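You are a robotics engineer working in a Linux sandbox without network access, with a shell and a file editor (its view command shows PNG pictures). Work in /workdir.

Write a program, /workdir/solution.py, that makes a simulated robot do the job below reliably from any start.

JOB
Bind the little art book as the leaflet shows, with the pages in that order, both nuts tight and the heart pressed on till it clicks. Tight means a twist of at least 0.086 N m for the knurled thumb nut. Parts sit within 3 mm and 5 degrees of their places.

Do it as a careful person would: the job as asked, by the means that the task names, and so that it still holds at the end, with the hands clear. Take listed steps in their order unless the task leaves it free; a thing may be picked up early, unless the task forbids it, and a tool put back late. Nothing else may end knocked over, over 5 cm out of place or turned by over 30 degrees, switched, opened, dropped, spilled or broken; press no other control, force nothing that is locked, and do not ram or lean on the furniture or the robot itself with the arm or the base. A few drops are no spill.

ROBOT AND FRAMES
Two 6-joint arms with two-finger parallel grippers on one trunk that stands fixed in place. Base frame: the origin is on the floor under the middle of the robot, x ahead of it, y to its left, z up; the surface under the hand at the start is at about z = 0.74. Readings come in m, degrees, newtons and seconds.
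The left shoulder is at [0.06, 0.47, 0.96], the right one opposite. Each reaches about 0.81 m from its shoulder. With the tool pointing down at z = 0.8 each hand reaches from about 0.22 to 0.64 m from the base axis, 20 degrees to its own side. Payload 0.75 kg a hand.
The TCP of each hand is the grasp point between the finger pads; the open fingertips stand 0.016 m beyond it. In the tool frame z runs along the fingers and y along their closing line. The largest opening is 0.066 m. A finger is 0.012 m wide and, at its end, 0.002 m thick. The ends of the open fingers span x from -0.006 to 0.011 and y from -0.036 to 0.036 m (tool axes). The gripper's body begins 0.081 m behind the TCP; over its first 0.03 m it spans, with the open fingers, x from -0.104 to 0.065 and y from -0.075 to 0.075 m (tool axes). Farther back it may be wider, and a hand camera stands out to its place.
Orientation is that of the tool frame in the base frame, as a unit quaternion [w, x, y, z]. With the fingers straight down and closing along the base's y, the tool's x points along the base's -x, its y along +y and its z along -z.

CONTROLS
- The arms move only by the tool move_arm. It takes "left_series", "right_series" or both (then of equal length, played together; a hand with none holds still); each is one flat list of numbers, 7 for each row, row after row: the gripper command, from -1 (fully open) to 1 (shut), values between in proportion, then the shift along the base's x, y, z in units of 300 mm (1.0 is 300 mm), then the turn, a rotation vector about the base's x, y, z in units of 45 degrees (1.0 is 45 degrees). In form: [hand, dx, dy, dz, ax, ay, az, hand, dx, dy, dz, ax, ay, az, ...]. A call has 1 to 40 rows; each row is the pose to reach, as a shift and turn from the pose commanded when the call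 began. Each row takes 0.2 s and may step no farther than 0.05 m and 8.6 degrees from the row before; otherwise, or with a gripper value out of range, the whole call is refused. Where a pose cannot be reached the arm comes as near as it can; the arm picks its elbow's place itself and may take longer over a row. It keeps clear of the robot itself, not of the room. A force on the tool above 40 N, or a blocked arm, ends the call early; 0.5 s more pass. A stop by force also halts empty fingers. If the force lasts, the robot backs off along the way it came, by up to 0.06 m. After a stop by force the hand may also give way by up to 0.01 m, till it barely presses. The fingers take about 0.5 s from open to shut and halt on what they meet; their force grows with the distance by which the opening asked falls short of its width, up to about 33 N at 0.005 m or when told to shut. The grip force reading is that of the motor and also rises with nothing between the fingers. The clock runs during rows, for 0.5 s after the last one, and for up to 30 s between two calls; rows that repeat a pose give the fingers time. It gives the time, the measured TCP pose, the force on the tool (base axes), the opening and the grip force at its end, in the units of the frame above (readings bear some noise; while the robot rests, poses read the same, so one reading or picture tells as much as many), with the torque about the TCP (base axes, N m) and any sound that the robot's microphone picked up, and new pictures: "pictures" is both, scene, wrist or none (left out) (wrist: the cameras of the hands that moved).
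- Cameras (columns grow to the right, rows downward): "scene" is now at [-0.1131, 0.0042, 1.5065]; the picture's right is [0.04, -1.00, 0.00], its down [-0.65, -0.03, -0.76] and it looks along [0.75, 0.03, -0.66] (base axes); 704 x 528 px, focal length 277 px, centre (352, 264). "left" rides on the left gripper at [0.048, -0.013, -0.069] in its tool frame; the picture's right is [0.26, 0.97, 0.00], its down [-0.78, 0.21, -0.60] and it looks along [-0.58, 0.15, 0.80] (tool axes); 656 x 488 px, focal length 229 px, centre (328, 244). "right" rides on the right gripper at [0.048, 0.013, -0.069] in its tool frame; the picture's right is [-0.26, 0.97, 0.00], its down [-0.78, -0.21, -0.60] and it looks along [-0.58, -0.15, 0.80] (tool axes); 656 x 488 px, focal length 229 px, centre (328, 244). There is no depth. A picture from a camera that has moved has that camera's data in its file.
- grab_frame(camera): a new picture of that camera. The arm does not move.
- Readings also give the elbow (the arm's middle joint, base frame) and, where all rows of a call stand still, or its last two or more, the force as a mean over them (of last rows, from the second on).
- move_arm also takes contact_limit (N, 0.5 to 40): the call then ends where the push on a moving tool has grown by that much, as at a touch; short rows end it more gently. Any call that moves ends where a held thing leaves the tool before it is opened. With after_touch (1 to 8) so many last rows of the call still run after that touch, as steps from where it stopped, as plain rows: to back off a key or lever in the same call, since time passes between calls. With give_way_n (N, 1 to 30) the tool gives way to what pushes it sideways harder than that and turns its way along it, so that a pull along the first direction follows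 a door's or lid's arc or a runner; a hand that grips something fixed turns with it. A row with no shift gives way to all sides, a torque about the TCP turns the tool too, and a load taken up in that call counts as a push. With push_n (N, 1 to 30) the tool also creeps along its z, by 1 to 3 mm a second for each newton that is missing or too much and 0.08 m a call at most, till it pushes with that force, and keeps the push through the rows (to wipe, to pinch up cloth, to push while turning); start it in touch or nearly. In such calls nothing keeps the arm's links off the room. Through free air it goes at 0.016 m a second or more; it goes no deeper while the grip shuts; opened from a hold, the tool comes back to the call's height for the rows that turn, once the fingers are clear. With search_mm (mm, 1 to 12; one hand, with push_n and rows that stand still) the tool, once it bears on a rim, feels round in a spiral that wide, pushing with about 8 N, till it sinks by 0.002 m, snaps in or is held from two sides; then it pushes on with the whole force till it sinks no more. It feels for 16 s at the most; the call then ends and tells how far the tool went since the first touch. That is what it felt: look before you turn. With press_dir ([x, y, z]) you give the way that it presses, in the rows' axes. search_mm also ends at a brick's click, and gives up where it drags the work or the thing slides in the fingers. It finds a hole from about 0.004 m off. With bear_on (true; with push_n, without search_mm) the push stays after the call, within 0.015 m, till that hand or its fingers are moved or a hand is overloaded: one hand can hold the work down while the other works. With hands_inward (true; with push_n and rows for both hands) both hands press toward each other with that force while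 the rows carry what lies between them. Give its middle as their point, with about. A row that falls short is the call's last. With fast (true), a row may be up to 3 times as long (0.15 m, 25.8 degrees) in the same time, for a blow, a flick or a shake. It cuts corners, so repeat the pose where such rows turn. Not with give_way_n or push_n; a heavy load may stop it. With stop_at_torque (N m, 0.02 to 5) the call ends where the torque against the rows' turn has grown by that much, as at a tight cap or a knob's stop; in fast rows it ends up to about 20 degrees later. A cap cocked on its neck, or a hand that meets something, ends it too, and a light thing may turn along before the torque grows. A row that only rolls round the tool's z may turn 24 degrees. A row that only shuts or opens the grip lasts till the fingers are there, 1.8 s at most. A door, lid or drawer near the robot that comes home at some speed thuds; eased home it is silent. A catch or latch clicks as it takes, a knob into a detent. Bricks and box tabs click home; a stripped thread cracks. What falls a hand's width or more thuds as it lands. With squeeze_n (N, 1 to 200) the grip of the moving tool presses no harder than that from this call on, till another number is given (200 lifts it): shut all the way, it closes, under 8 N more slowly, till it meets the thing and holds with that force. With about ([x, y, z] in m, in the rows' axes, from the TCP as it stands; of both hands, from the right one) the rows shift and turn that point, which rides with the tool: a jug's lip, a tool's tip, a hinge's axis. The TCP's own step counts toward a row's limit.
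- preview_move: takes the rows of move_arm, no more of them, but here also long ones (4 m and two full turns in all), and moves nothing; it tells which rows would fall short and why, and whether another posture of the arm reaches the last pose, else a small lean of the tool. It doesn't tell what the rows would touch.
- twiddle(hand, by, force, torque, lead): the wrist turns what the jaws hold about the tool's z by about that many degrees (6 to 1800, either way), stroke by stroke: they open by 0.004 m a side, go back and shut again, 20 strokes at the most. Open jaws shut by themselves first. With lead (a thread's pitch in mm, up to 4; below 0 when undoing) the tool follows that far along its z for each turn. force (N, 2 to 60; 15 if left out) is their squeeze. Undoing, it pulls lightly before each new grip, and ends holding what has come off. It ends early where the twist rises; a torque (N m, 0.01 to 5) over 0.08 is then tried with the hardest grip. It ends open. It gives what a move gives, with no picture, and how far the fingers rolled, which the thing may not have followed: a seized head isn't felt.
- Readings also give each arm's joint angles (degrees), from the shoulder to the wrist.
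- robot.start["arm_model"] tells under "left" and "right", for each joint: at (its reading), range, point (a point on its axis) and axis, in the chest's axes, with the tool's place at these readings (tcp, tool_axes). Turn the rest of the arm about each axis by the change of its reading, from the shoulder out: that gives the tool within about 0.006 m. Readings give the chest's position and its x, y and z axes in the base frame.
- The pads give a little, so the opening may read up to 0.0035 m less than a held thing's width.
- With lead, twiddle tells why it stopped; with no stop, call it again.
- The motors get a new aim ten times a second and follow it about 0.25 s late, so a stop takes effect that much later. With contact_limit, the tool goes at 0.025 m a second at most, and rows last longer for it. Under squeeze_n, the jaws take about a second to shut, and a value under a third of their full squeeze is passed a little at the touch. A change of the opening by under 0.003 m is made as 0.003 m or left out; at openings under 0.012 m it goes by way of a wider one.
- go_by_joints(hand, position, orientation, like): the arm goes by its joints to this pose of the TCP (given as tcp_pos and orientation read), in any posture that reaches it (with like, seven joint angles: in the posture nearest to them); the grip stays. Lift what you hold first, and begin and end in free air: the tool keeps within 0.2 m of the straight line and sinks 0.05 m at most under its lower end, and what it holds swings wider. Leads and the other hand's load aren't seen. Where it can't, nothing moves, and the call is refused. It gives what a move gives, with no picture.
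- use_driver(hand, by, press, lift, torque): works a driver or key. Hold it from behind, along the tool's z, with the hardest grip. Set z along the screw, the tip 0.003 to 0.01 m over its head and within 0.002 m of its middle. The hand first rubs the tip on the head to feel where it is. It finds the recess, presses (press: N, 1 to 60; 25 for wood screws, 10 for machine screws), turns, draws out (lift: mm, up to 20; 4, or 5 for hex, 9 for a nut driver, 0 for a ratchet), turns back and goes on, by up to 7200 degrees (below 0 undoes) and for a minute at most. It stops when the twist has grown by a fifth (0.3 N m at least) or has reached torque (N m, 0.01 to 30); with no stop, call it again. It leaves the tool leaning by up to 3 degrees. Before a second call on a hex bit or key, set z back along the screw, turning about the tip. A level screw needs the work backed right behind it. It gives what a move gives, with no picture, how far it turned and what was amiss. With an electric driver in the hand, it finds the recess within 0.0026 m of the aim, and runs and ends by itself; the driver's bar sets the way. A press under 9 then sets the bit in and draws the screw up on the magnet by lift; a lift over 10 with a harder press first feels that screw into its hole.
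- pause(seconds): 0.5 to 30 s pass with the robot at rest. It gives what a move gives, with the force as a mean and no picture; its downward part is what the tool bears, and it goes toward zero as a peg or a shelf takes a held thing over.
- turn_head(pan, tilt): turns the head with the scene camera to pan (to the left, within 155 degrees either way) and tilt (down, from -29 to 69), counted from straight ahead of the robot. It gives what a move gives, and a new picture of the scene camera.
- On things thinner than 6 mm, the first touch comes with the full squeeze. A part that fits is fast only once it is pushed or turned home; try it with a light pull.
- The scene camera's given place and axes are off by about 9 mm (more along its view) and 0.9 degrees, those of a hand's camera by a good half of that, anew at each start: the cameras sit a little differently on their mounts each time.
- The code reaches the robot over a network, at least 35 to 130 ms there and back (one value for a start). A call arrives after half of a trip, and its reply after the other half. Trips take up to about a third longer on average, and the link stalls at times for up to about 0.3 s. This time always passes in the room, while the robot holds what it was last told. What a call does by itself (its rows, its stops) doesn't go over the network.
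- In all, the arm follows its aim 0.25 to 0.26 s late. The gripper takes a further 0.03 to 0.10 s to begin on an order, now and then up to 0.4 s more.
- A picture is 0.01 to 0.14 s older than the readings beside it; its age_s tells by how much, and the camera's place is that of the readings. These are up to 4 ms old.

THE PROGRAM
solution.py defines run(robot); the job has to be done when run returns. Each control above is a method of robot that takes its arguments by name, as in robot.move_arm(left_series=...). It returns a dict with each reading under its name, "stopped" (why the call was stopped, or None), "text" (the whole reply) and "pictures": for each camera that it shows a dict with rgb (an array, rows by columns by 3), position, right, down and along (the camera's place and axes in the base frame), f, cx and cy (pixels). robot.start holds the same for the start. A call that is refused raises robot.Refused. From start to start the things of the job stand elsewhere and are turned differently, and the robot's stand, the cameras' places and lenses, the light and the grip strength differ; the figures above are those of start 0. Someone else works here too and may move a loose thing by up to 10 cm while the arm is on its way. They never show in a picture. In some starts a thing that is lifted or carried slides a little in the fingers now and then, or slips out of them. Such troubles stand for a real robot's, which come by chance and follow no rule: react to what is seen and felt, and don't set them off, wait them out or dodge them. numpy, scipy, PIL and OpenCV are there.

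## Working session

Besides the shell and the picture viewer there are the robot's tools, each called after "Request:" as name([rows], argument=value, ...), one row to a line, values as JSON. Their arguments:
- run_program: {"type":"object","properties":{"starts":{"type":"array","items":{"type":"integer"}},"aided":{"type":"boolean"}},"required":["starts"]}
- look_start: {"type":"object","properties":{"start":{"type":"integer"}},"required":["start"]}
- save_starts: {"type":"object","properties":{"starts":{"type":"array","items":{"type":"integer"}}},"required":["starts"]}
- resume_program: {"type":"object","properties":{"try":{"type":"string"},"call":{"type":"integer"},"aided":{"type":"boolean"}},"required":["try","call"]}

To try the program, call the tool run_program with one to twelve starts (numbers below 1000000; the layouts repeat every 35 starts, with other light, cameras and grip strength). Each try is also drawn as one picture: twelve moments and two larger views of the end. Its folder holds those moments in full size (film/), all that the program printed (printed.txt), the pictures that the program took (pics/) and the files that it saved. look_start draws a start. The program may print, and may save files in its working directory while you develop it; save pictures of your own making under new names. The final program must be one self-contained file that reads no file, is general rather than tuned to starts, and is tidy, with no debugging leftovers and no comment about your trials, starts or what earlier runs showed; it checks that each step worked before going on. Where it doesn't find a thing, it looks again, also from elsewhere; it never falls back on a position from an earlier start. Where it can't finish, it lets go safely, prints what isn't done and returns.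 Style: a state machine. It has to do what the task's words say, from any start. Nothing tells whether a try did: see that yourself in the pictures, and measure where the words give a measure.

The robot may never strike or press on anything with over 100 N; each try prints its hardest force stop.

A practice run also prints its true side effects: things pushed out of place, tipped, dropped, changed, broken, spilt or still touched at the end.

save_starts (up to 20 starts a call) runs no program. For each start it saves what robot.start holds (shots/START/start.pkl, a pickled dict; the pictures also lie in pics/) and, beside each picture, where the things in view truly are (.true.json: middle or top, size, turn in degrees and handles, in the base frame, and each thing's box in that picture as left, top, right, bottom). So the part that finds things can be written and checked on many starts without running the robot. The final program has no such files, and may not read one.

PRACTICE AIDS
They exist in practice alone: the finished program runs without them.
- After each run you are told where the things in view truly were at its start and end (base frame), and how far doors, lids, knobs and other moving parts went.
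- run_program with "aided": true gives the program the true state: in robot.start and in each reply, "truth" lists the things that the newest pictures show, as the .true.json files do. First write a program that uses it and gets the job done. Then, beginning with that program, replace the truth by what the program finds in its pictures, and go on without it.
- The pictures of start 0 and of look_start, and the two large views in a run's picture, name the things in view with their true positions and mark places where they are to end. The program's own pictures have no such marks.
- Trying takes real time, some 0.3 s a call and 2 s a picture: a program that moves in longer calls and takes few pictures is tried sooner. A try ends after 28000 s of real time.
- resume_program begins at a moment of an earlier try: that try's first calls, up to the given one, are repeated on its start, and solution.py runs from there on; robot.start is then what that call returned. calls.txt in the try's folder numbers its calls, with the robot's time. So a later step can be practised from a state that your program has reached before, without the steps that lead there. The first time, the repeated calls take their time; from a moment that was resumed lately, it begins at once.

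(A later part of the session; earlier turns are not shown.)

```bash
cd /workdir; cat src/b_parts.py src/e_work.py
```

```text
# ---------------------------------------------------------------------------------------------
# The parts
# ---------------------------------------------------------------------------------------------

TABLE_TOP, MAT_TOP, RAIL_TOP = 0.74, 0.746, 0.753
POSTS = np.array([[-36.0, 0.0, 0.0], [36.0, 0.0, 0.0]]) * MM
PAGE_ORDER = "blue", "purple", "pink", "orange", "yellow", "green", "red"

# Colours and their shades as multiples of the mat's grey, and how much their brightness varies.
PALETTE = {
    "blue": (0.78, 1.27, 1.92, 0.3), "purple": (1.04, 0.62, 1.36, 0.3), "pink": (2.22, 1.13, 1.59, 0.3),
    "orange": (2.01, 1.11, 0.48, 0.3), "yellow": (2.2, 1.89, 0.61, 0.25), "green": (0.74, 1.3, 0.68, 0.3),
    "red": (1.74, 0.53, 0.48, 0.3), "white": (2.15, 2.08, 1.93, 0.25), "dark": (0.55, 0.55, 0.56, 0.2),
    "crimson": (1.8, 0.4, 0.78, 0.3), "deep crimson": (0.65, 0.1, 0.24, 0.35), "pale pink": (1.95, 1.45, 1.65, 0.25),
    "brass": (1.3, 0.97, 0.29, 0.3), "dull brass": (0.48, 0.34, 0.07, 0.4), "bright brass": (2.4, 2.2, 1.2, 0.12),
    "umber": (0.2, 0.13, 0.04, 0.3),
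    "mat": (1.0, 1.0, 1.0, 0.2), "wood": (1.62, 1.33, 0.93, 0.25), "black": (0.2, 0.2, 0.2, 0.3),
}
GREYS = ("white",), ("dark",)
SHADES = {"yellow": ("yellow", "brass")}


def circle(x, radius, corners):
    angles = np.linspace(0, 2 * np.pi, corners, endpoint=False)
    return np.c_[x + radius * np.cos(angles), radius * np.sin(angles)]


class Shape:
    """A flat part, from the outlines of its top face in mm; its frame lies in that face.
    A board is seen by its top face, a chunky part by its whole silhouette."""

    def __init__(self, rim, thickness, holes=(), symmetry=1, chunky=False):
        self.thickness, self.symmetry, self.chunky = thickness * MM, symmetry, chunky
        self.outlines = [np.array(rim) * MM] + [hole[::-1] * MM for hole in holes]
        self.middle = np.r_[(self.outlines[0].min(0) + self.outlines[0].max(0)) / 2, 0]
        self.size = np.ptp(self.outlines[0], axis=0)
        points, tangents = [], []
        for outline in self.outlines:
            for start, side in zip(outline, np.roll(outline, -1, axis=0) - outline):
                count = int(np.linalg.norm(side) / (4.5 * MM)) + 1
                points += [np.r_[start + side * (k + 0.5) / count, 0] for k in range(count)]
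                tangents += [np.r_[side / np.linalg.norm(side), 0]] * count
        self.points, self.tangents = np.array(points), np.array(tangents)

    def contour(self, eye):
        """Points of the outline as seen from eye, their tangents, and the depth of the side face below them."""
        if not self.chunky:
            return self.points, self.tangents, self.thickness
        facing = (np.cross(self.tangents, [0, 0, 1]) * (eye - self.points)).sum(1) > 0
        return self.points - np.outer(facing, [0, 0, self.thickness]), self.tangents, 0.0


class Pins:
    """The upper ends of posts, with their tips in the plane of the frame."""

    radius, length = 2.4 * MM, 5 * MM

    def __init__(self, tips):
        self.tips = tips

    def contour(self, eye):
        points, tangents = [], []
        for tip in self.tips:
            bearing = np.arctan2(*(tip - eye)[1::-1])
            for angle in np.linspace(-90, 90, 9) * DEG:
                rim = shift(*tip) @ turn("z", bearing + angle) @ shift(self.radius, 0, -0.4 * MM)
                points, tangents = points + [rim[:3, 3]], tangents + [rim[:3, 1]]
                for depth in np.linspace(0, self.length, 5)[1:] if abs(angle) > 89 * DEG else ():
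                    points, tangents = points + [rim[:3, 3] - [0, 0, depth]], tangents + [[0, 0, -np.sign(angle)]]
        return np.array(points), np.array(tangents), 0.0


def rectangle(width):
    """A board's rim. Its origin is between the two holes, with x along the spine and y toward it."""
    return [[-55, 9 - width], [55, 9 - width], [55, 9], [-55, 9]]


def heart_outline():
    t = -np.radians(np.r_[15:165:10, 180, 205:355:10])
    return np.c_[16 * np.sin(t) ** 3, 13 * np.cos(t) - 5 * np.cos(2 * t) - 2 * np.cos(3 * t) - np.cos(4 * t)] * 30 / 32


HOLES = circle(-36, 3.25, 8), circle(36, 3.25, 8)
PAGE = Shape(rectangle(58), 2.5, HOLES)
SPACER = Shape(rectangle(18), 4.0, HOLES, symmetry=2)
FRONT_COVER = Shape(rectangle(58), 4.0)
BACK_COVER = Shape(rectangle(58), 6.0, chunky=True)
NUT = Shape(circle(0, 10.4, 32), 11.5, symmetry=12, chunky=True)
HEART = Shape(heart_outline(), 10.5, chunky=True)
MAT = Shape([[-400, -165], [400, -165], [400, 165], [-400, 165]], 6.0, chunky=True)
BOARDS = PAGE, SPACER, FRONT_COVER
POST_HEIGHT = 55 * MM
STUD = np.array([0.0, -28.0, 4.0]) * MM
HEART_SEAT = shift(*STUD[:2], HEART.thickness) @ shift(*-HEART.middle)


def lattice(xs, ys, zs):
    return np.array(list(itertools.product(xs, ys, zs)), float) * MM


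def ring(x, radius):
    return np.c_[circle(x, radius, 8), np.zeros(8)] * MM


ORNAMENTS = [lattice((20 * side, 50 * side), (-45, -15), [3]) for side in (-1, 1)]

# What tells a part from its likes: points of it, their colours if not its own, and how well these have to match.
FACE = np.concatenate([ring(x, 5.5) for x in (-36, 0, 36)])
MARKS = {
    PAGE: [(FACE, None, 0.5)],
    SPACER: [(FACE, ("white", "mat"), 0.3)],
    FRONT_COVER: [(lattice([*range(-48, -16, 2), *range(17, 49, 2)], (-31, -29, -27), [0]), ("white", "wood"), 0.3),
                  (lattice(range(-48, 49, 8), (-14, -8), [0]), ("dark", "black"), 0.45),
                  (lattice(range(-48, 49, 8), [-43], [0]), ("dark", "black"), 0.45),
                  (lattice((-10, -7, 7, 10), (-30, -26), [0]), ("dark", "black", "crimson", "pink"), 0.45)],
    BACK_COVER: [(lattice((-36, 36), [0], range(15, 55, 2)), ("brass",), 0.12),
                 (lattice(range(-48, 49, 8), (-43, -14, -8), [0]), ("dark", "black"), 0.5)],
    NUT: [(lattice((-8, -4, 4, 8), (-6, 6), (-2, -8)), ("brass",), 0.25)],
    HEART: [(lattice((-8, -4, 4, 8), (-2, 2, 6), [0]), None, 0.3)],
}


@dataclass(eq=False)
class Part:
    """A part and where it was last seen; it is lost while that is in doubt."""
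    name: str
    shape: Shape
    colours: tuple
    pose: np.ndarray = None
    lost: bool = True
    on_posts: bool = False

    @property
    def middle(self):
        return apply(self.pose, self.shape.middle)

    def corners(self):
        """The corners of the body in its own frame."""
        return np.array([[x, y, z] for x, y in self.shape.outlines[0] for z in (0, -self.shape.thickness)])

    def lowest(self, pose):
        return apply(pose, self.corners())[:, 2].min()

    def underside(self):
        """Points all over the part's bottom face, in its own frame."""
        rim = self.shape.points - self.shape.middle
        return np.concatenate([rim, rim / 2]) + self.shape.middle - [0, 0, self.shape.thickness]
# ---------------------------------------------------------------------------------------------
# The table, and getting about there
# ---------------------------------------------------------------------------------------------

WORK_AREA = MAT.size - np.array([38, 26]) * MM
# Hand poses for the first pictures: yaw, lean and the camera's height over the table.
SURVEY_LOOKS = ((90, -25, 0.15), (60, -10, 0.2), (0, -15, 0.16), (-50, 15, 0.2), (-90, 20, 0.17), (0, 15, 0.19),
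                (100, 0, 0.17))


class Workshop:
    """What the robot knows of the table, and how it moves and looks about there."""

    def __init__(self, robot):
        self.robot, self.head = robot, Head()
        self.arms = [Arm(robot, side) for side in ("left", "right")]
        self.pages = [Part(colour + " page", PAGE, SHADES.get(colour, (colour,))) for colour in PAGE_ORDER]
        self.spacers = [Part("spacer", SPACER, ("white",)) for _ in self.pages]
        self.front = Part("front cover", FRONT_COVER, ("dark",))
        self.back = Part("back cover", BACK_COVER, ("dark",))
        self.nuts = [Part("nut", NUT, ("brass", "umber", "yellow", "white")) for _ in POSTS]
        self.heart = Part("heart", HEART, ("crimson", "pink"))
        self.parts = [*self.pages, *self.spacers, self.back, self.front, *self.nuts, self.heart]
        self.seats = {self.back: np.eye(4)}
        self.arm = self.carried = self.held = self.site = self.mat = None
        self.furniture = Relief()
        self.furniture.add([[0, -1, 0], [STAND_FRONT, -1, 0], [STAND_FRONT, 1, 0], [0, 1, 0]], 0, STAND_TOP)

    # The book: its parts have their seats in the back cover's frame

    @property
    def loose(self):
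        return [part for part in self.parts if part not in self.seats]

    @property
    def top(self):
        """The uppermost board of the book."""
        return [part for part in self.seats if part.shape not in (NUT, HEART)][-1]

    @property
    def stack_top(self):
        """The frame between the posts on top of the boards that are bound so far."""
        return self.back.pose @ shift(z=self.seats[self.top][2, 3])

    @property
    def tips(self):
        """The frame between the tips of the posts."""
        return self.back.pose @ shift(z=POST_HEIGHT)

    def place_book(self, pose):
        """Note that the book stands under that frame between its posts."""
        self.site = level(*pose[:2, 3], MAT_TOP + BACK_COVER.thickness, yaw_of(pose))
        for part, seat in self.seats.items():
            part.pose = self.site @ seat

    def bind(self, part, seat):
        """Note that a part has become one with the book; seat is its pose on top of the stack."""
        self.seats[part] = shift(z=self.seats[self.top][2, 3]) @ seat
        part.pose, part.lost, part.on_posts = self.back.pose @ self.seats[part], False, part.shape in BOARDS

    def settle(self, part, pose):
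        """Note where a part has been seen. Its tilt and height show less well than its place; on bare mat they are known."""
        part.pose, part.lost = pose, False
        if part in self.seats and part is not self.back:
            self.place_book(levelled(pose) @ inverse(self.seats[part]))
        elif self.mat is not None and self.on_bare_mat(part):
            middle = shift(*part.shape.middle[:2], -part.shape.thickness / 2)
            flat = levelled(pose @ middle) @ inverse(middle)
            part.pose = shift(z=max(0.0, MAT_TOP - 1 * MM - part.lowest(flat))) @ flat

    def on_bare_mat(self, part):
        points = apply(part.pose, part.underside())
        inside = (abs(apply(inverse(self.mat), points.mean(0))[:2]) < MAT.size / 2 - 4 * MM).all()
        free = self.furniture.clearance(points * [1, 1, 0] + [0, 0, MAT_TOP]) > -1 * MM
        return inside and free and points[:, 2].mean() < MAT_TOP + 3 * MM

    # Room

    def relief(self, without=()):
        relief = Relief(self.furniture)
        for part in self.parts:
            if part.pose is not None and part is not self.carried and part not in without:
                for corners in part.corners(), *(ORNAMENTS if part.shape is PAGE else ()):
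                    relief.add(apply(part.pose, corners), 1.5 * MM)
                for tip in apply(self.tips, POSTS) if part is self.back else ():
                    relief.add([tip], 7 * MM)
        return relief

    def in_the_way(self, part, pose, site):
        """Whether a part at that pose would be under the book or too near it for the fingers."""
        local = apply(inverse(site) @ pose, part.underside()) - BACK_COVER.middle
        return part is not self.back and bool((abs(local[:, :2]) < BACK_COVER.size / 2 + 16 * MM).all(1).any())

    def room(self, arm, tool, relief):
        """The gap under the hand and its load at a pose; negative also where the arm cannot go."""
        opening = max(arm.opening, FULL_OPENING * (1 - arm.grip) / 2)
        if arm.spare(tool) < -4 * MM or not keeps_off_stand(arm, tool, opening):
            return -1.0
        points = hand_points(opening)
        if self.carried:
            points = np.concatenate([points, apply(self.held, self.carried.underside())])
        return relief.clearance(apply(tool, points))

    def take(self, arm):
        """Make an arm the working one; the other gets out of its way."""
        if self.arm not in (None, arm):
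            self.park()
        self.arm = arm
        if not arm.aim_known:
            arm.take_aim()
        return arm

    def travel(self, goal, margin=18 * MM):
        """Go up, across and down to a pose, no higher than the way needs."""
        arm, relief, here = self.arm, self.relief(), self.arm.tool
        first, last = (min(margin, self.room(arm, pose, relief) - 3 * MM) for pose in (here, goal))
        if last < -10 * MM:
            raise Setback("there is no room for the hand")
        for rise, inward in sorted(itertools.product(np.arange(0, 0.3, 0.01), (0, 0.05, 0.1)), key=sum):
            height = min(here[2, 3], goal[2, 3]) + rise
            up, over = (arm.drawn_in(shift(-inward, 0, max(0, height - pose[2, 3])) @ pose) for pose in (here, goal))
            legs = (up, over, margin, 30), (here, up, first, 8), (over, goal, last, 8)
            if all(self.room(arm, pose, relief) > least
                   for start, end, least, count in legs for pose in arm.line(start, end, np.linspace(0, 1, count))):
                break
        else:
            raise Setback("there is no free way for the hand")
        route = [end for start, end in ((here, up), (up, over), (over, goal)) if abs(gap(start, end)).max() > 1e-4]
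        arm.glide(*route, speed=0.15 if self.carried else 0.22)

    def park(self):
        self.travel(shift(0.3, 0.5 * self.arm.sign, 1.03) @ pointing(0))
        self.arm = None

    def best_arm(self, point):
        """The arm that stands upright over a point with most reach to spare."""
        return max(self.arms, key=lambda arm: arm.spare(shift(*point) @ pointing(0)) + 0.03 * (arm is self.arm))

    # Pictures

    def snap(self):
        return View(self.arm.photograph(), self.arm)

    def vantage(self, target, yaw, lean, height, relief):
        """A pose that has the target in the clear part of the picture, drawn in till it is free and
        in reach. Returns how far it had to be drawn in, and the pose."""
        arm, tool = self.arm, pointing(yaw, lean)
        sight = tool[:3, :3] @ [-0.25, 0, 1]
        tool[:3, 3] = target + sight / sight[2] * height - tool[:3, :3] @ arm.mount[:3, 3]
        start = shift(max(0, 0.27 - tool[0, 3])) @ tool
        way = np.array([0.32, 0.3 * arm.sign, tool[2, 3] + 0.08]) - start[:3, 3]
        for share in np.linspace(0, 1, 30):
            pose = shift(*share * way) @ start
            if arm.spare(pose) > 3 * MM and self.room(arm, pose, relief) > 20 * MM:
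                return distance(pose, tool), pose
        return np.inf, None

    def look_at(self, target, yaw, lean, height, leeway=25 * MM):
        """A list with one picture of the target, or an empty one if there is no pose for it. Where
        the hand cannot stand as asked, within some leeway, it looks outward from its shoulder."""
        relief, bearing = self.relief(), np.arctan2(*(target - self.arm.shoulder)[1::-1])
        options = []
        for stance in (yaw, lean), (bearing, 0.0), (bearing, 15 * DEG), (bearing, 30 * DEG):
            options.append(self.vantage(target, *stance, height, relief))
            if options[-1][0] < leeway:
                break
        _, pose = min(options, key=lambda option: option[0])
        if pose is None:
            return []
        self.travel(pose)
        return [self.snap()]

    def close_views(self, target, tool):
        """Two pictures of a point, taken with the open hand turned about as in that pose."""
        yaw, lean = np.arctan2(-tool[0, 1], tool[1, 1]), np.clip(-np.arcsin(tool[2, 0]), -45 * DEG, 10 * DEG)
        self.arm.set_opening(FULL_OPENING)
        return [view for side, height in ((1, 0.15), (-1, 0.135))
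                for view in self.look_at(target + side * 25 * MM * tool[:3, 1], yaw, lean, height)]

    def look_round(self, centre, inner, outer):
        """Pictures of that part of the table that lies between two distances from a point."""
        offsets = [offset for offset in [np.zeros(3), *lattice(range(-490, 500, 140), range(-770, 780, 140), [0])]
                   if inner <= np.linalg.norm(offset) < outer]
        targets = [np.r_[(centre + offset)[:2], MAT_TOP if offset.any() else min(centre[2], MAT_TOP + 60 * MM)]
                   for offset in offsets]
        targets = [target for target in targets if (abs(apply(inverse(self.mat), target)[:2]) < WORK_AREA / 2 + 0.1).all()]
        views = []
        for arm in sorted(self.arms, key=lambda arm: arm is not self.arm):
            own = [target for target in targets if (target[1] > 0) == (arm.sign > 0)]
            for target, yaw in zip(own, itertools.cycle((70, 0, 35))):
                self.take(arm).set_opening(FULL_OPENING)
                views += self.look_at(target, arm.sign * yaw * DEG, -10 * DEG, 0.19, leeway=0.05)
        return views

    # Finding things

    def known(self, part):
        """The other parts whose places are known and do not depend on this one's."""
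        return [other for other in self.parts if not (other is part or other.lost or other is self.carried)
                and not (part in self.seats and other in self.seats)]

    def occupied(self, part, pose):
        """Whether at that pose the part would run through, or lie under, another one."""
        points = apply(pose, part.underside() * [1, 1, 0.3])
        for other in self.known(part):
            local = apply(inverse(other.pose), points) - other.shape.middle
            if np.mean((abs(local[:, :2]) < other.shape.size / 2).all(1) & (local[:, 2] < 1 * MM)) > 0.15:
                return True
        return False

    def search(self, parts, views, low, high, z=MAT_TOP + 10 * MM, piled=False):
        """Look for lost parts with their tops at about a height, in pictures of a patch of the table:
        on its free parts, or also piled on things of another colour."""
        plan = Plan(views, low, high, z, 2 * MM)
        rows, columns = np.moveaxis(self.furniture.cells(plan.grid), -1, 0)
        for kind in dict.fromkeys((part.shape, part.colours) for part in parts):
            wanted = [part for part in parts if (part.shape, part.colours) == kind]
            taken = (self.furniture.heights[rows, columns] > 0.77) | (plan.grid[..., 0] < 0.19)
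            for other in self.known(wanted[0]):
                if not piled or other.colours == wanted[0].colours:
                    taken |= plan.within(other.shape, other.pose, 1 * MM)
            for measure in (presence, likeness) if kind[1] in GREYS else (likeness,):
                for score, guess in plan.spot(wanted[0], len(wanted) + 6, taken, measure) if wanted else ():
                    pose = examine(views, wanted[0], guess) if wanted and score > 0.2 else None
                    if pose is not None and not self.occupied(wanted[0], pose):
                        self.settle(wanted.pop(0), pose)

    def review(self, first, views, centre, radius):
        """Check all that should lie near a point, and search there for what is lost; one part goes first."""
        parts = sorted([self.top, *self.loose], key=lambda part: part is not first)
        for part in parts:
            if not part.lost and np.linalg.norm((part.middle - centre)[:2]) < radius:
                pose = examine(views, part, part.pose)
                part.lost = pose is None
                if pose is not None:
                    self.settle(part, pose)
        patch = np.maximum(centre[:2] - radius - 0.08, (0.15, -0.6)), np.minimum(centre[:2] + radius + 0.08, (0.9, 0.8))
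        stack = 0.0 if self.back.pose is None else self.seats[self.top][2, 3]
        for rise, piled in (0, False), (0, True), (stack, True), (stack + 10 * MM, True):
            lost = [part for part in parts if part.lost]
            if lost:
                self.search(lost, views, *patch, MAT_TOP + 8 * MM + rise, piled)

    def survey(self):
        """Find the pages, calibrate both arms on them, and find everything else."""
        for arm in self.arms:
            self.take(arm)
        self.park()
        scene = View(self.robot.turn_head(pan=8, tilt=50)["pictures"]["scene"], self.head)
        self.head.grey = mat_grey([scene])
        plan = Plan([scene], (0.2, -0.45), (0.8, 0.75), RAIL_TOP + PAGE.thickness, 3 * MM)
        for page in self.pages:
            self.settle(page, plan.spot(page, 1, ~plan.known, likeness)[0][1])
        low, high = np.min([page.middle for page in self.pages], 0), np.max([page.middle for page in self.pages], 0)
        views = self.first_pictures(low, high)
        calibrate([scene] + views, self.pages, (60, 60, 40, 30, 20, 12, 6))
        for page in self.pages:
            page.pose = right_way_round(views, page, page.pose)
        self.enter_leaflet(scene)
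        patch = low[:2] - (0.12, 0.3), high[:2] + (0.17, 0.15)
        self.search(self.spacers, views, *patch)
        boards = [part for part in self.pages + self.spacers if not part.lost]
        for part in boards:
            part.pose = level(*part.pose[:2, 3], RAIL_TOP + part.shape.thickness, yaw_of(part.pose))
        calibrate([scene] + views, boards, (4, 3, 2, 2))
        self.enter_mat(boards, views)
        self.search([self.back], views + [scene], *patch, MAT_TOP + BACK_COVER.thickness)
        self.search([self.front, *self.nuts, self.heart], views + [scene], *patch)

    def first_pictures(self, low, high):
        """Pictures of the pages and their surroundings from many sides, taken from a safe height."""
        bare, self.furniture = self.furniture, Relief(self.furniture)
        for x, z in (0, 0.81), (high[0] + 0.07, 1.05):
            self.furniture.add([[x, -1, 0], [1, -1, 0], [1, 1, 0], [x, 1, 0]], 0, z)
        views = []
        try:
            for arm in self.arms:
                nearest = sorted(self.pages, key=lambda page: np.linalg.norm(page.middle - arm.shoulder))
                targets = [page.middle for page in nearest[:4 if arm.sign > 0 else 3]]
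                looks = list(zip(SURVEY_LOOKS + SURVEY_LOOKS[::-1], itertools.cycle(targets)))
                y = low[1] + (0.175 if arm.sign > 0 else -0.1)
                looks += [((yaw, -15, 0.17), np.array([x, y, low[2]]))
                          for yaw, x in ((90, low[0]), (30, low[0] + 0.05), (90, high[0] - 0.03), (20, high[0] - 0.03))]
                self.take(arm)
                own = [view for (yaw, lean, height), target in looks
                       for view in self.look_at(target, arm.sign * yaw * DEG, lean * DEG, height, leeway=0.3)]
                arm.grey = mat_grey(own)
                views += own
        finally:
            self.furniture = bare
        return views

    def enter_leaflet(self, scene):
        """The leaflet is the white thing that leans back behind the mat."""
        far, middle = max(page.middle[0] for page in self.pages), np.mean([page.middle[1] for page in self.pages])
        plan = Plan([scene], (far + 0.06, middle - 0.6), (far + 0.4, middle + 0.4), TABLE_TOP + 2 * MM, 3 * MM)
        darkest, brightest = plan.colours.min(-1), plan.colours.max(-1)
        white = cv2.morphologyEx(((darkest > 1.35) & (brightest < 1.3 * darkest)).astype(np.uint8),
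                                 cv2.MORPH_CLOSE, np.ones((5, 5)))
        count, labels, stats, _ = cv2.connectedComponentsWithStats(white)
        for label in range(1, count):
            if stats[label, cv2.CC_STAT_AREA] > 1000:
                for step in range(8):
                    self.furniture.add(plan.grid[labels == label] + [0.02 * step, 0, 0], 6 * MM, 0.78 + 0.036 * step)

    def enter_mat(self, boards, views):
        """The mat reaches a little farther than the boards on it, and these lie across pairs of rails."""
        yaw = np.angle(np.mean([np.exp(2j * (yaw_of(part.pose) + np.pi / 2)) for part in boards])) / 2 - np.pi / 2
        corners = apply(turn("z", -yaw), np.concatenate([apply(part.pose, part.corners()) for part in boards]))
        guess = turn("z", yaw) @ shift(*(corners.min(0) + corners.max(0))[:2] / 2, MAT_TOP)
        mat = Part("mat", MAT, ("mat",))
        self.mat, _, _ = fit(views, mat, guess, np.array([10 * MM, 10 * MM, 1e-5, 1e-5, 1e-5, 0.01]), (20, 14, 8, 4, 2))
        self.furniture.add(apply(self.mat, mat.corners()), 1.5 * MM, MAT_TOP)
        xs = np.sort(apply(inverse(self.mat), [part.middle for part in boards])[:, 0])
        self.tracks = [group.mean() for group in np.split(xs, np.flatnonzero(np.diff(xs) > 50 * MM) + 1)]
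        for x, side in itertools.product(self.tracks, (-1, 1)):
            ends = [[x + side * 24 * MM, end * WORK_AREA[1] / 2, RAIL_TOP - MAT_TOP] for end in (-1, 1)]
            self.furniture.add(apply(self.mat, ends), 4.5 * MM)
```

```bash
cd /workdir; cat src/f_plan.py src/d_room.py
```

```text
# ---------------------------------------------------------------------------------------------
# Planning
# ---------------------------------------------------------------------------------------------

RAKE_GAP = 6 * MM


@dataclass(eq=False)
class Hold:
    """A way to take a part: the tool's pose in the part's frame, the width between the pads, the
    opening before they close, and how far the fingertips overlap what they take. Only some holds
    are fit for the assembly itself. One without a width is a rake: the fingers stand behind the part."""
    tool: np.ndarray
    width: float
    opening: float
    depth: float
    cost: float
    assembles: bool = False


def pads_at(point, below, yaw, lean):
    """The tool with its pads round a point, reaching so far below it (mm, degrees)."""
    tool, lean = pointing(yaw * DEG, lean * DEG), lean * DEG
    beyond = (below * MM - PAD_WIDTH / 2 * abs(np.sin(lean))) / np.cos(lean)
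    return shift(*np.multiply(point, MM) - tool[:3, :3] @ (FINGERTIP - [0, 0, beyond])) @ tool


def heart_grasp(yaw):
    """The point between the pads (mm) and their distance, where one of them is on a lobe of the
    heart, or on both, and the other on what lies opposite."""
    outline, (along, closing) = HEART.outlines[0], turn("z", yaw * DEG)[:2, :2].T
    bulge = outline @ closing * np.sign(closing[1] + 0.01)
    offset = np.mean(outline[bulge > bulge.max() - 0.2 * MM] @ along)
    span = outline[abs(outline @ along - offset) < PAD_WIDTH / 2] @ closing
    return np.r_[offset * along + (span.min() + span.max()) / 2 * closing, 0] / MM, np.ptp(span)


@functools.lru_cache
def holds(shape):
    """All the holds for lifting a shape. A slight lean away from the camera gives it the best view."""
    half, width, around = shape.thickness / 2 / MM, shape.size[1], range(0, 360, 15)
    depths = [(2 * half - short, extra) for short, extra in ((2.5, 0), (4.5, 1), (6, 2.5))]
    if shape is BACK_COVER:
        return [Hold(pads_at((x, 0, 36), 12, yaw, lean), 4.5 * MM, 30 * MM, 4 * MM, abs(lean + 5) / 20, True)
                for x in (-36, 36) for yaw in around for lean in range(-45, 46, 15)]
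    if shape is NUT:
        upright = [Hold(shift(z=FINGERTIP[2] - 8.5 * MM) @ pointing(yaw * DEG), 22 * MM, 34 * MM, 8.5 * MM, 0, True)
                   for yaw in around]
        return upright + [Hold(pads_at((0, 0, 0), depth, yaw, lean), 22 * MM, 34 * MM, depth * MM, abs(lean) / 20 + extra)
                          for yaw in around for lean in range(-60, 61, 10) for depth, extra in depths]
    if shape is HEART:
        return [Hold(pads_at(centre, depth, yaw, lean), width, width + 12 * MM, depth * MM,
                     abs(lean) / 20 + extra + (abs(yaw) != 90), abs(yaw) == 90 and abs(lean) <= 15 and not extra)
                for yaw in range(-135, 181, 45) for centre, width in [heart_grasp(yaw)]
                for lean in range(-65, 66, 5) for depth, extra in depths]
    return [Hold(pads_at((0, shape.middle[1] / MM, -half), half + reach, yaw, lean), width, min(width + 10 * MM, FULL_OPENING),
                 shape.thickness + reach * MM, abs(lean - best) / 20 + extra, lean <= 10)
            for yaw in (0, 180) for lean in range(-45, 46, 5) for reach, best, extra in ((2, -20, 0), (0.7, 0, 3))]


@functools.lru_cache
def drags(shape, way):
    """The holds for dragging a board in one direction of its y axis. Spread fingers keep it straight.
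    Shut ones at the middle of its edge, or a pinch on its stud, can lean any way and so reach farther."""
    edge, result = shape.middle[1] - way * shape.size[1] / 2, []
    slanted = [(yaw, lean) for yaw in range(0, 360, 15) for lean in range(25, 51, 5)]
    rakes = [(yaw, lean, FULL_OPENING) for yaw in (90, -90) for lean in range(-45, 46, 5)]
    for (yaw, lean, opening), reach in itertools.product(rakes + [(*slant, 0.0) for slant in slanted], (1.5, 0)):
        tool = pads_at((0, 0, -shape.thickness / MM), reach, yaw, lean)
        points = apply(tool, hand_points(opening, 60))
        x, y, _ = max(points[points[:, 2] < 0], key=lambda point: way * point[1])
        result.append(Hold(shift(0 if opening else -x, edge - y - way * RAKE_GAP) @ tool, 0.0, opening,
                           shape.thickness + reach * MM, abs(lean) / 30 + 2 * (not opening) + 2 * (not reach)))
    for yaw, lean in slanted if shape is FRONT_COVER else ():
        tool = shift(*STUD[:2], -1 * MM) @ pointing(yaw * DEG, lean * DEG) @ shift(*-FINGERTIP - [PAD_WIDTH / 2, 0, 0])
        result.append(Hold(tool, 4 * MM, 18 * MM, STUD[2] + 1 * MM, lean / 30 + 0.5))
    return result


class Way(Enum):
    """How a move ends: in the book, set down somewhere, or dragged there."""
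    BIND = auto()
    SET_DOWN = auto()
    DRAG = auto()


@dataclass
class Move:
    part: Part
    arm: Arm
    hold: Hold
    target: np.ndarray
    way: Way
    cost: float


def strain(arm, hold, pose, relief, fine=False):
    """What it costs an arm to hold a part so at that pose; infinite where it has no reach or no room.
    A nearly stretched arm is too coarse for fine work."""
    tool = pose @ hold.tool
    spare = arm.spare(tool) - 24 * MM * fine
    if spare < 6 * MM or arm.spare(shift(z=45 * MM) @ tool) < 0:
        return np.inf
    if relief.clearance(apply(tool, hand_points(hold.opening))) < -1 * MM or not keeps_off_stand(arm, tool, hold.opening):
        return np.inf
    return max(0.0, 1 - spare / (50 * MM)) ** 2


class Planner:
    """Finds the arm, the hold and, if need be, the stop by which a part gets to one of its places."""

    def __init__(self, shop, part, without=()):
        self.shop, self.part, self.relief = shop, part, shop.relief(without=[part, *without])
        self.grips = [(arm, hold) for arm in shop.arms for hold in holds(part.shape)]
        self.starts = self.usable(self.grips, part.pose, shop.relief() if part.shape is BACK_COVER else self.relief)

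    def usable(self, grips, pose, relief, fine=False):
        """The grips that work at a pose with their costs, the best first."""
        rated = [(hold.cost + strain(arm, hold, pose, relief, fine), arm, hold) for arm, hold in grips]
        return sorted((entry for entry in rated if entry[0] < np.inf), key=lambda entry: entry[0])

    def best(self, targets, way=Way.BIND):
        """The best move to one of the targets with one of the grips that work at the start."""
        best = None
        if way is Way.SET_DOWN and self.part.shape in (NUT, HEART):
            targets = [self.askew(target) for target in targets]
        for cost, arm, hold in self.starts:
            if best and best.cost < cost:
                break
            for target in targets if hold.assembles or way is not Way.BIND else ():
                roll = abs(wrap(yaw_of(target) - yaw_of(self.part.pose)))
                total = cost + strain(arm, hold, target, self.relief, way is Way.BIND) + 0.1 * roll
                if total < (best.cost if best else np.inf):
                    best = Move(self.part, arm, hold, target, way, total)
        return best

    def askew(self, stop):
        """A small part keeps the tilt that it has, comes down on its rim and falls flat when let go."""
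        pose = stop @ inverse(levelled(self.part.pose)) @ self.part.pose
        return shift(z=self.part.lowest(stop) - self.part.lowest(pose)) @ pose

    def direct(self, places):
        """The move straight into the book. A small part that may lie askew is first laid flat somewhere."""
        return self.best(places) if self.part.shape not in (NUT, HEART) or self.shop.on_bare_mat(self.part) else None

    def stops(self, near):
        """Free places to lie on the rails or on the mat, those near a pose first."""
        shop, shape = self.shop, self.part.shape
        thin, half = shape in BOARDS, WORK_AREA / 2
        xs, ys = (np.arange(0.035 - end, end - 0.034, step) for end, step in zip(half, (0.01, 0.02)))
        spots = [(x, y, RAIL_TOP - MAT_TOP, 0.0) for x in shop.tracks for y in ys if thin]
        spots += [(x, y, 0.0, 0.3) for x in xs for y in ys]
        spots.sort(key=lambda spot: spot[3] + distance(shop.mat @ shift(*spot[:3]), near))
        margins = [[x, y, 0] for x in (-15 * MM, 15 * MM) for y in (-15 * MM, 15 * MM)]
        footprint = np.concatenate([self.part.underside() + margin for margin in margins])
        own = 0 if thin else (yaw_of(self.part.pose) - yaw_of(shop.mat)) / DEG
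        for x, y, z, _ in spots:
            for yaw in range(0, 360, 360 if shape is NUT else 180 if z else 90 if thin else 45):
                pose = shop.mat @ level(x, y, z + shape.thickness, (own + yaw) * DEG) @ shift(*-shape.middle)
                if self.relief.clearance(apply(pose, footprint)) > -0.5 * MM and not shop.in_the_way(self.part, pose, shop.site):
                    yield pose

    def final_relief(self):
        relief = Relief(self.relief)
        relief.add(apply(self.shop.site @ shift(z=POST_HEIGHT), self.shop.back.corners()), 25 * MM)
        return relief

    def handy(self, pose, fine):
        """Whether the part could still be taken at a pose once the book has grown."""
        return any(strain(arm, hold, pose, self.final_relief) < np.inf for arm, hold in self.grips if hold.assembles >= fine)

    def awkward(self):
        """Whether the part had better be moved before the book is built."""
        part, shop = self.part, self.shop
        return shop.in_the_way(part, part.pose, shop.site) or not (shop.on_bare_mat(part) and self.handy(part.pose, False))

    def aside(self, spots):
        """The move that gets the part out of the book's way, and away from some other spots."""
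        stops = (stop for stop in self.stops(self.part.pose)
                 if all(distance(stop, spot) > 0.09 for spot in spots) and self.handy(stop, True))
        moves = filter(None, (self.best([stop], Way.SET_DOWN) for stop in stops)) if self.starts else ()
        return min(itertools.islice(moves, 20), key=lambda move: move.cost, default=None)

    def ends(self, places):
        """The grips that work at one of a part's places."""
        return list(dict.fromkeys((arm, hold) for place in places
                                  for _, arm, hold in self.usable(self.grips, place, self.relief, True) if hold.assembles))

    def by_stop(self, places):
        """The first of two moves that get the part to one of its places."""
        ends, moves = self.ends(places), []
        takers = {arm for _, arm, _ in self.starts}, {arm for arm, _ in ends}
        for stop in self.stops(places[0]) if all(takers) else ():
            if not all(any(distance(stop, shift(*arm.shoulder)) < 0.7 for arm in arms) for arms in takers):
                continue
            onward = self.usable(ends, stop, self.relief)
            move = onward and self.best([stop], Way.SET_DOWN)
            if move:
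                move.cost += onward[0][0] + 0.02 * len(moves)
                moves.append(move)
                if len(moves) == 12:
                    break
        return min(moves, key=lambda move: move.cost, default=None)

    def by_drag(self, places):
        """Drag a board toward where a hand can grip it, if possible the hand that binds it."""
        part, ends, moves = self.part, self.ends(places), []
        large = self.shop.relief(without=[part, *self.shop.nuts, self.shop.heart])
        for way in (1, -1) if part.shape in BOARDS else ():
            stops = [shift(*way * length * levelled(part.pose)[:3, 1]) @ part.pose for length in np.arange(10, 180, 10) * MM]
            stops = list(itertools.takewhile(lambda stop: large.clearance(apply(stop, part.underside())) > -3.5 * MM, stops))
            goals = [(cost + 2 * ((arm, hold) not in ends) + k / 15, k + 1) for k, stop in enumerate(stops)
                     for cost, arm, hold in self.usable(ends if self.starts else self.grips, stop, self.relief)]
            if not goals:
                continue
            onward, count = min(goals)
            grips = [(arm, hold) for arm in self.shop.arms for hold in drags(part.shape, way)]
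            for cost, arm, hold in self.usable(grips, part.pose, self.relief):
                for k, stop in enumerate(stops[:count if hold.opening else min(count, 5)]):
                    if strain(arm, hold, stop, self.relief) == np.inf:
                        break
                    moves.append(Move(part, arm, hold, stop, Way.DRAG, cost + onward + 2 * np.sqrt(count - k - 1)))
        return min(moves, key=lambda move: move.cost, default=None)

    def by_clearing(self, places):
        """Move a small part away that stands in the way of this one, or of the stop that it needs."""
        small = [part for part in self.shop.loose if part.shape in (NUT, HEART) and part is not self.part]
        unhindered = Planner(self.shop, self.part, without=small)
        move = unhindered.direct(places) or unhindered.by_stop(places) or unhindered.by_drag(places)
        if not (move and small):
            return None
        spots = [pose @ shift(*self.part.shape.middle) for pose in (self.part.pose, move.target)]
        nearest = min(small, key=lambda part: min(distance(part.pose, spot) for spot in spots))
        return Planner(self.shop, nearest).aside(spots)

    def by_shifting(self, places):
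        """Drag the book by its uppermost board, away from a part that lies too close beside it."""
        shop = self.shop
        if shop.top is shop.back or self.starts or not Planner(shop, self.part, without=shop.seats).starts:
            return None
        book, moves = Planner(shop, shop.top), []
        book.relief = shop.relief(without=[self.part, *shop.seats])
        for step in lattice(range(-45, 46, 15), range(-45, 46, 15), [0]):
            sites = [shift(*share * step) @ shop.back.pose for share in (0.5, 1)]
            gain = min(room_beside(site, self.part) for site in sites) - room_beside(shop.back.pose, self.part)
            if gain > 4 * MM and all(stands_free(shop, site, book.relief) for site in sites):
                if move := book.best([shift(*step) @ shop.top.pose], Way.DRAG):
                    move.cost -= gain / (10 * MM)
                    moves.append(move)
        return min(moves, key=lambda move: move.cost, default=None)


def room_beside(site, part):
    """The gap between a part and the book at a site."""
    local = apply(inverse(site) @ part.pose, part.underside()) - BACK_COVER.middle
    return (abs(local[:, :2]) - BACK_COVER.size / 2).max(1).min()


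def reach_over(shop, site):
    """How much reach the better arm has left when it stands upright over the posts."""
    return max(min(arm.spare(shift(*tip) @ pointing(0)) for tip in apply(site @ shift(z=POST_HEIGHT), POSTS))
               for arm in shop.arms)


def stands_free(shop, site, relief):
    """Whether the book would stand on free mat at a site, and in easy reach."""
    footprint = np.concatenate([shop.back.underside() + [x, 0, 1.5 * MM] for x in (-8 * MM, 8 * MM)])
    on_mat = (abs(apply(inverse(shop.mat) @ site, BACK_COVER.middle)[:2]) < WORK_AREA / 2 - 20 * MM).all()
    return on_mat and relief.clearance(apply(site, footprint)) >= 0 and reach_over(shop, site) >= 33 * MM


def choose_site(shop):
    """Where to build the book: on bare mat, with its spine to the rear like the pages', where the
    parts get most easily and a hand can stand upright over both posts."""
    small, half = [*shop.nuts, shop.heart], WORK_AREA / 2
    bare = shop.relief(without=[shop.back, *small])
    planners = [Planner(shop, part, [shop.back, *small]) for part in (*shop.pages, *shop.spacers, shop.front)]
    sites = [shop.mat @ shift(x, y, BACK_COVER.thickness) @ shift(*-BACK_COVER.middle)
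             for x in np.arange(-half[0], half[0], 0.012) for y in np.arange(0.035 - half[1], half[1] - 0.035, 0.015)]

    def cost(site):
        if not stands_free(shop, site, bare):
            return np.inf
        moves = [planner.best([site @ shift(z=7 * MM) @ turn("z", yaw)
                               for yaw in np.arange(planner.part.shape.symmetry) * np.pi]) for planner in planners]
        return (sum(min(move.cost, 3) if move else 3 for move in moves) + 4 * max(0, 1 - reach_over(shop, site) / (100 * MM))
                + sum(2 * shop.in_the_way(part, part.pose, site) for part in small) + 2 * (site is not shop.back.pose))

    if abs(wrap(yaw_of(shop.back.pose) - yaw_of(shop.mat))) < 25 * DEG and all(Planner(shop, part).starts for part in small):
        sites.append(shop.back.pose)
    return min(sites, key=cost)
# ---------------------------------------------------------------------------------------------
# Room to move
# ---------------------------------------------------------------------------------------------

STAND_FRONT, STAND_TOP = 0.168, 0.83
BODY = np.array([[x, y, z] for z in (-75, -110, -160, -220) for x in np.linspace(-110, 70, 16)
                 for y in np.linspace(-80, 80, 15) if z == -75 or abs(y) == 80 or x in (-110, 70)]) * MM


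@functools.lru_cache
def hand_points(opening, fineness=8):
    lines = [np.linspace(a, b, fineness) for piece in FINGER_PIECES for a, b in itertools.combinations(piece, 2)]
    finger = np.concatenate(lines) * MM + [0, opening / 2, 0]
    return np.concatenate([finger, finger * [1, -1, 1], BODY])


def keeps_off_stand(arm, tool, opening):
    """The robot will not bring a hand, as it reckons it, close to its own stand."""
    if tool[0, 3] > 0.4:
        return True
    x, _, z = apply(arm.chain(arm.joints_for(tool))[-1], hand_points(opening)).T
    return not np.any((x < STAND_FRONT + 15 * MM) & (z < STAND_TOP + 15 * MM))


class Relief:
    """The heights of what is on the table, as a grid."""

    cell, low = 1.5 * MM, np.array([0.0, -0.7])

    def __init__(self, other=None):
        self.heights = np.full((700, 1100), TABLE_TOP, np.float32) if other is None else other.heights.copy()

    def cells(self, points):
        return np.clip(np.round((points[..., :2] - self.low) / self.cell), 0, [699, 1099]).astype(np.int32)

    def add(self, corners, margin, z=None):
        """Enter a convex body with a margin round it; it is as high as its highest corner."""
        hull = cv2.convexHull(self.cells(np.asarray(corners))[:, ::-1].copy())
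        mask = cv2.fillConvexPoly(np.zeros(self.heights.shape, np.uint8), hull, 1)
        cv2.polylines(mask, [hull], True, 1, max(1, round(2 * margin / self.cell)))
        np.maximum(self.heights, np.max(corners, axis=0)[2] if z is None else z, out=self.heights, where=mask > 0)

    def clearance(self, points):
        rows, columns = self.cells(points).T
        return (points[:, 2] - self.heights[rows, columns]).min()
```

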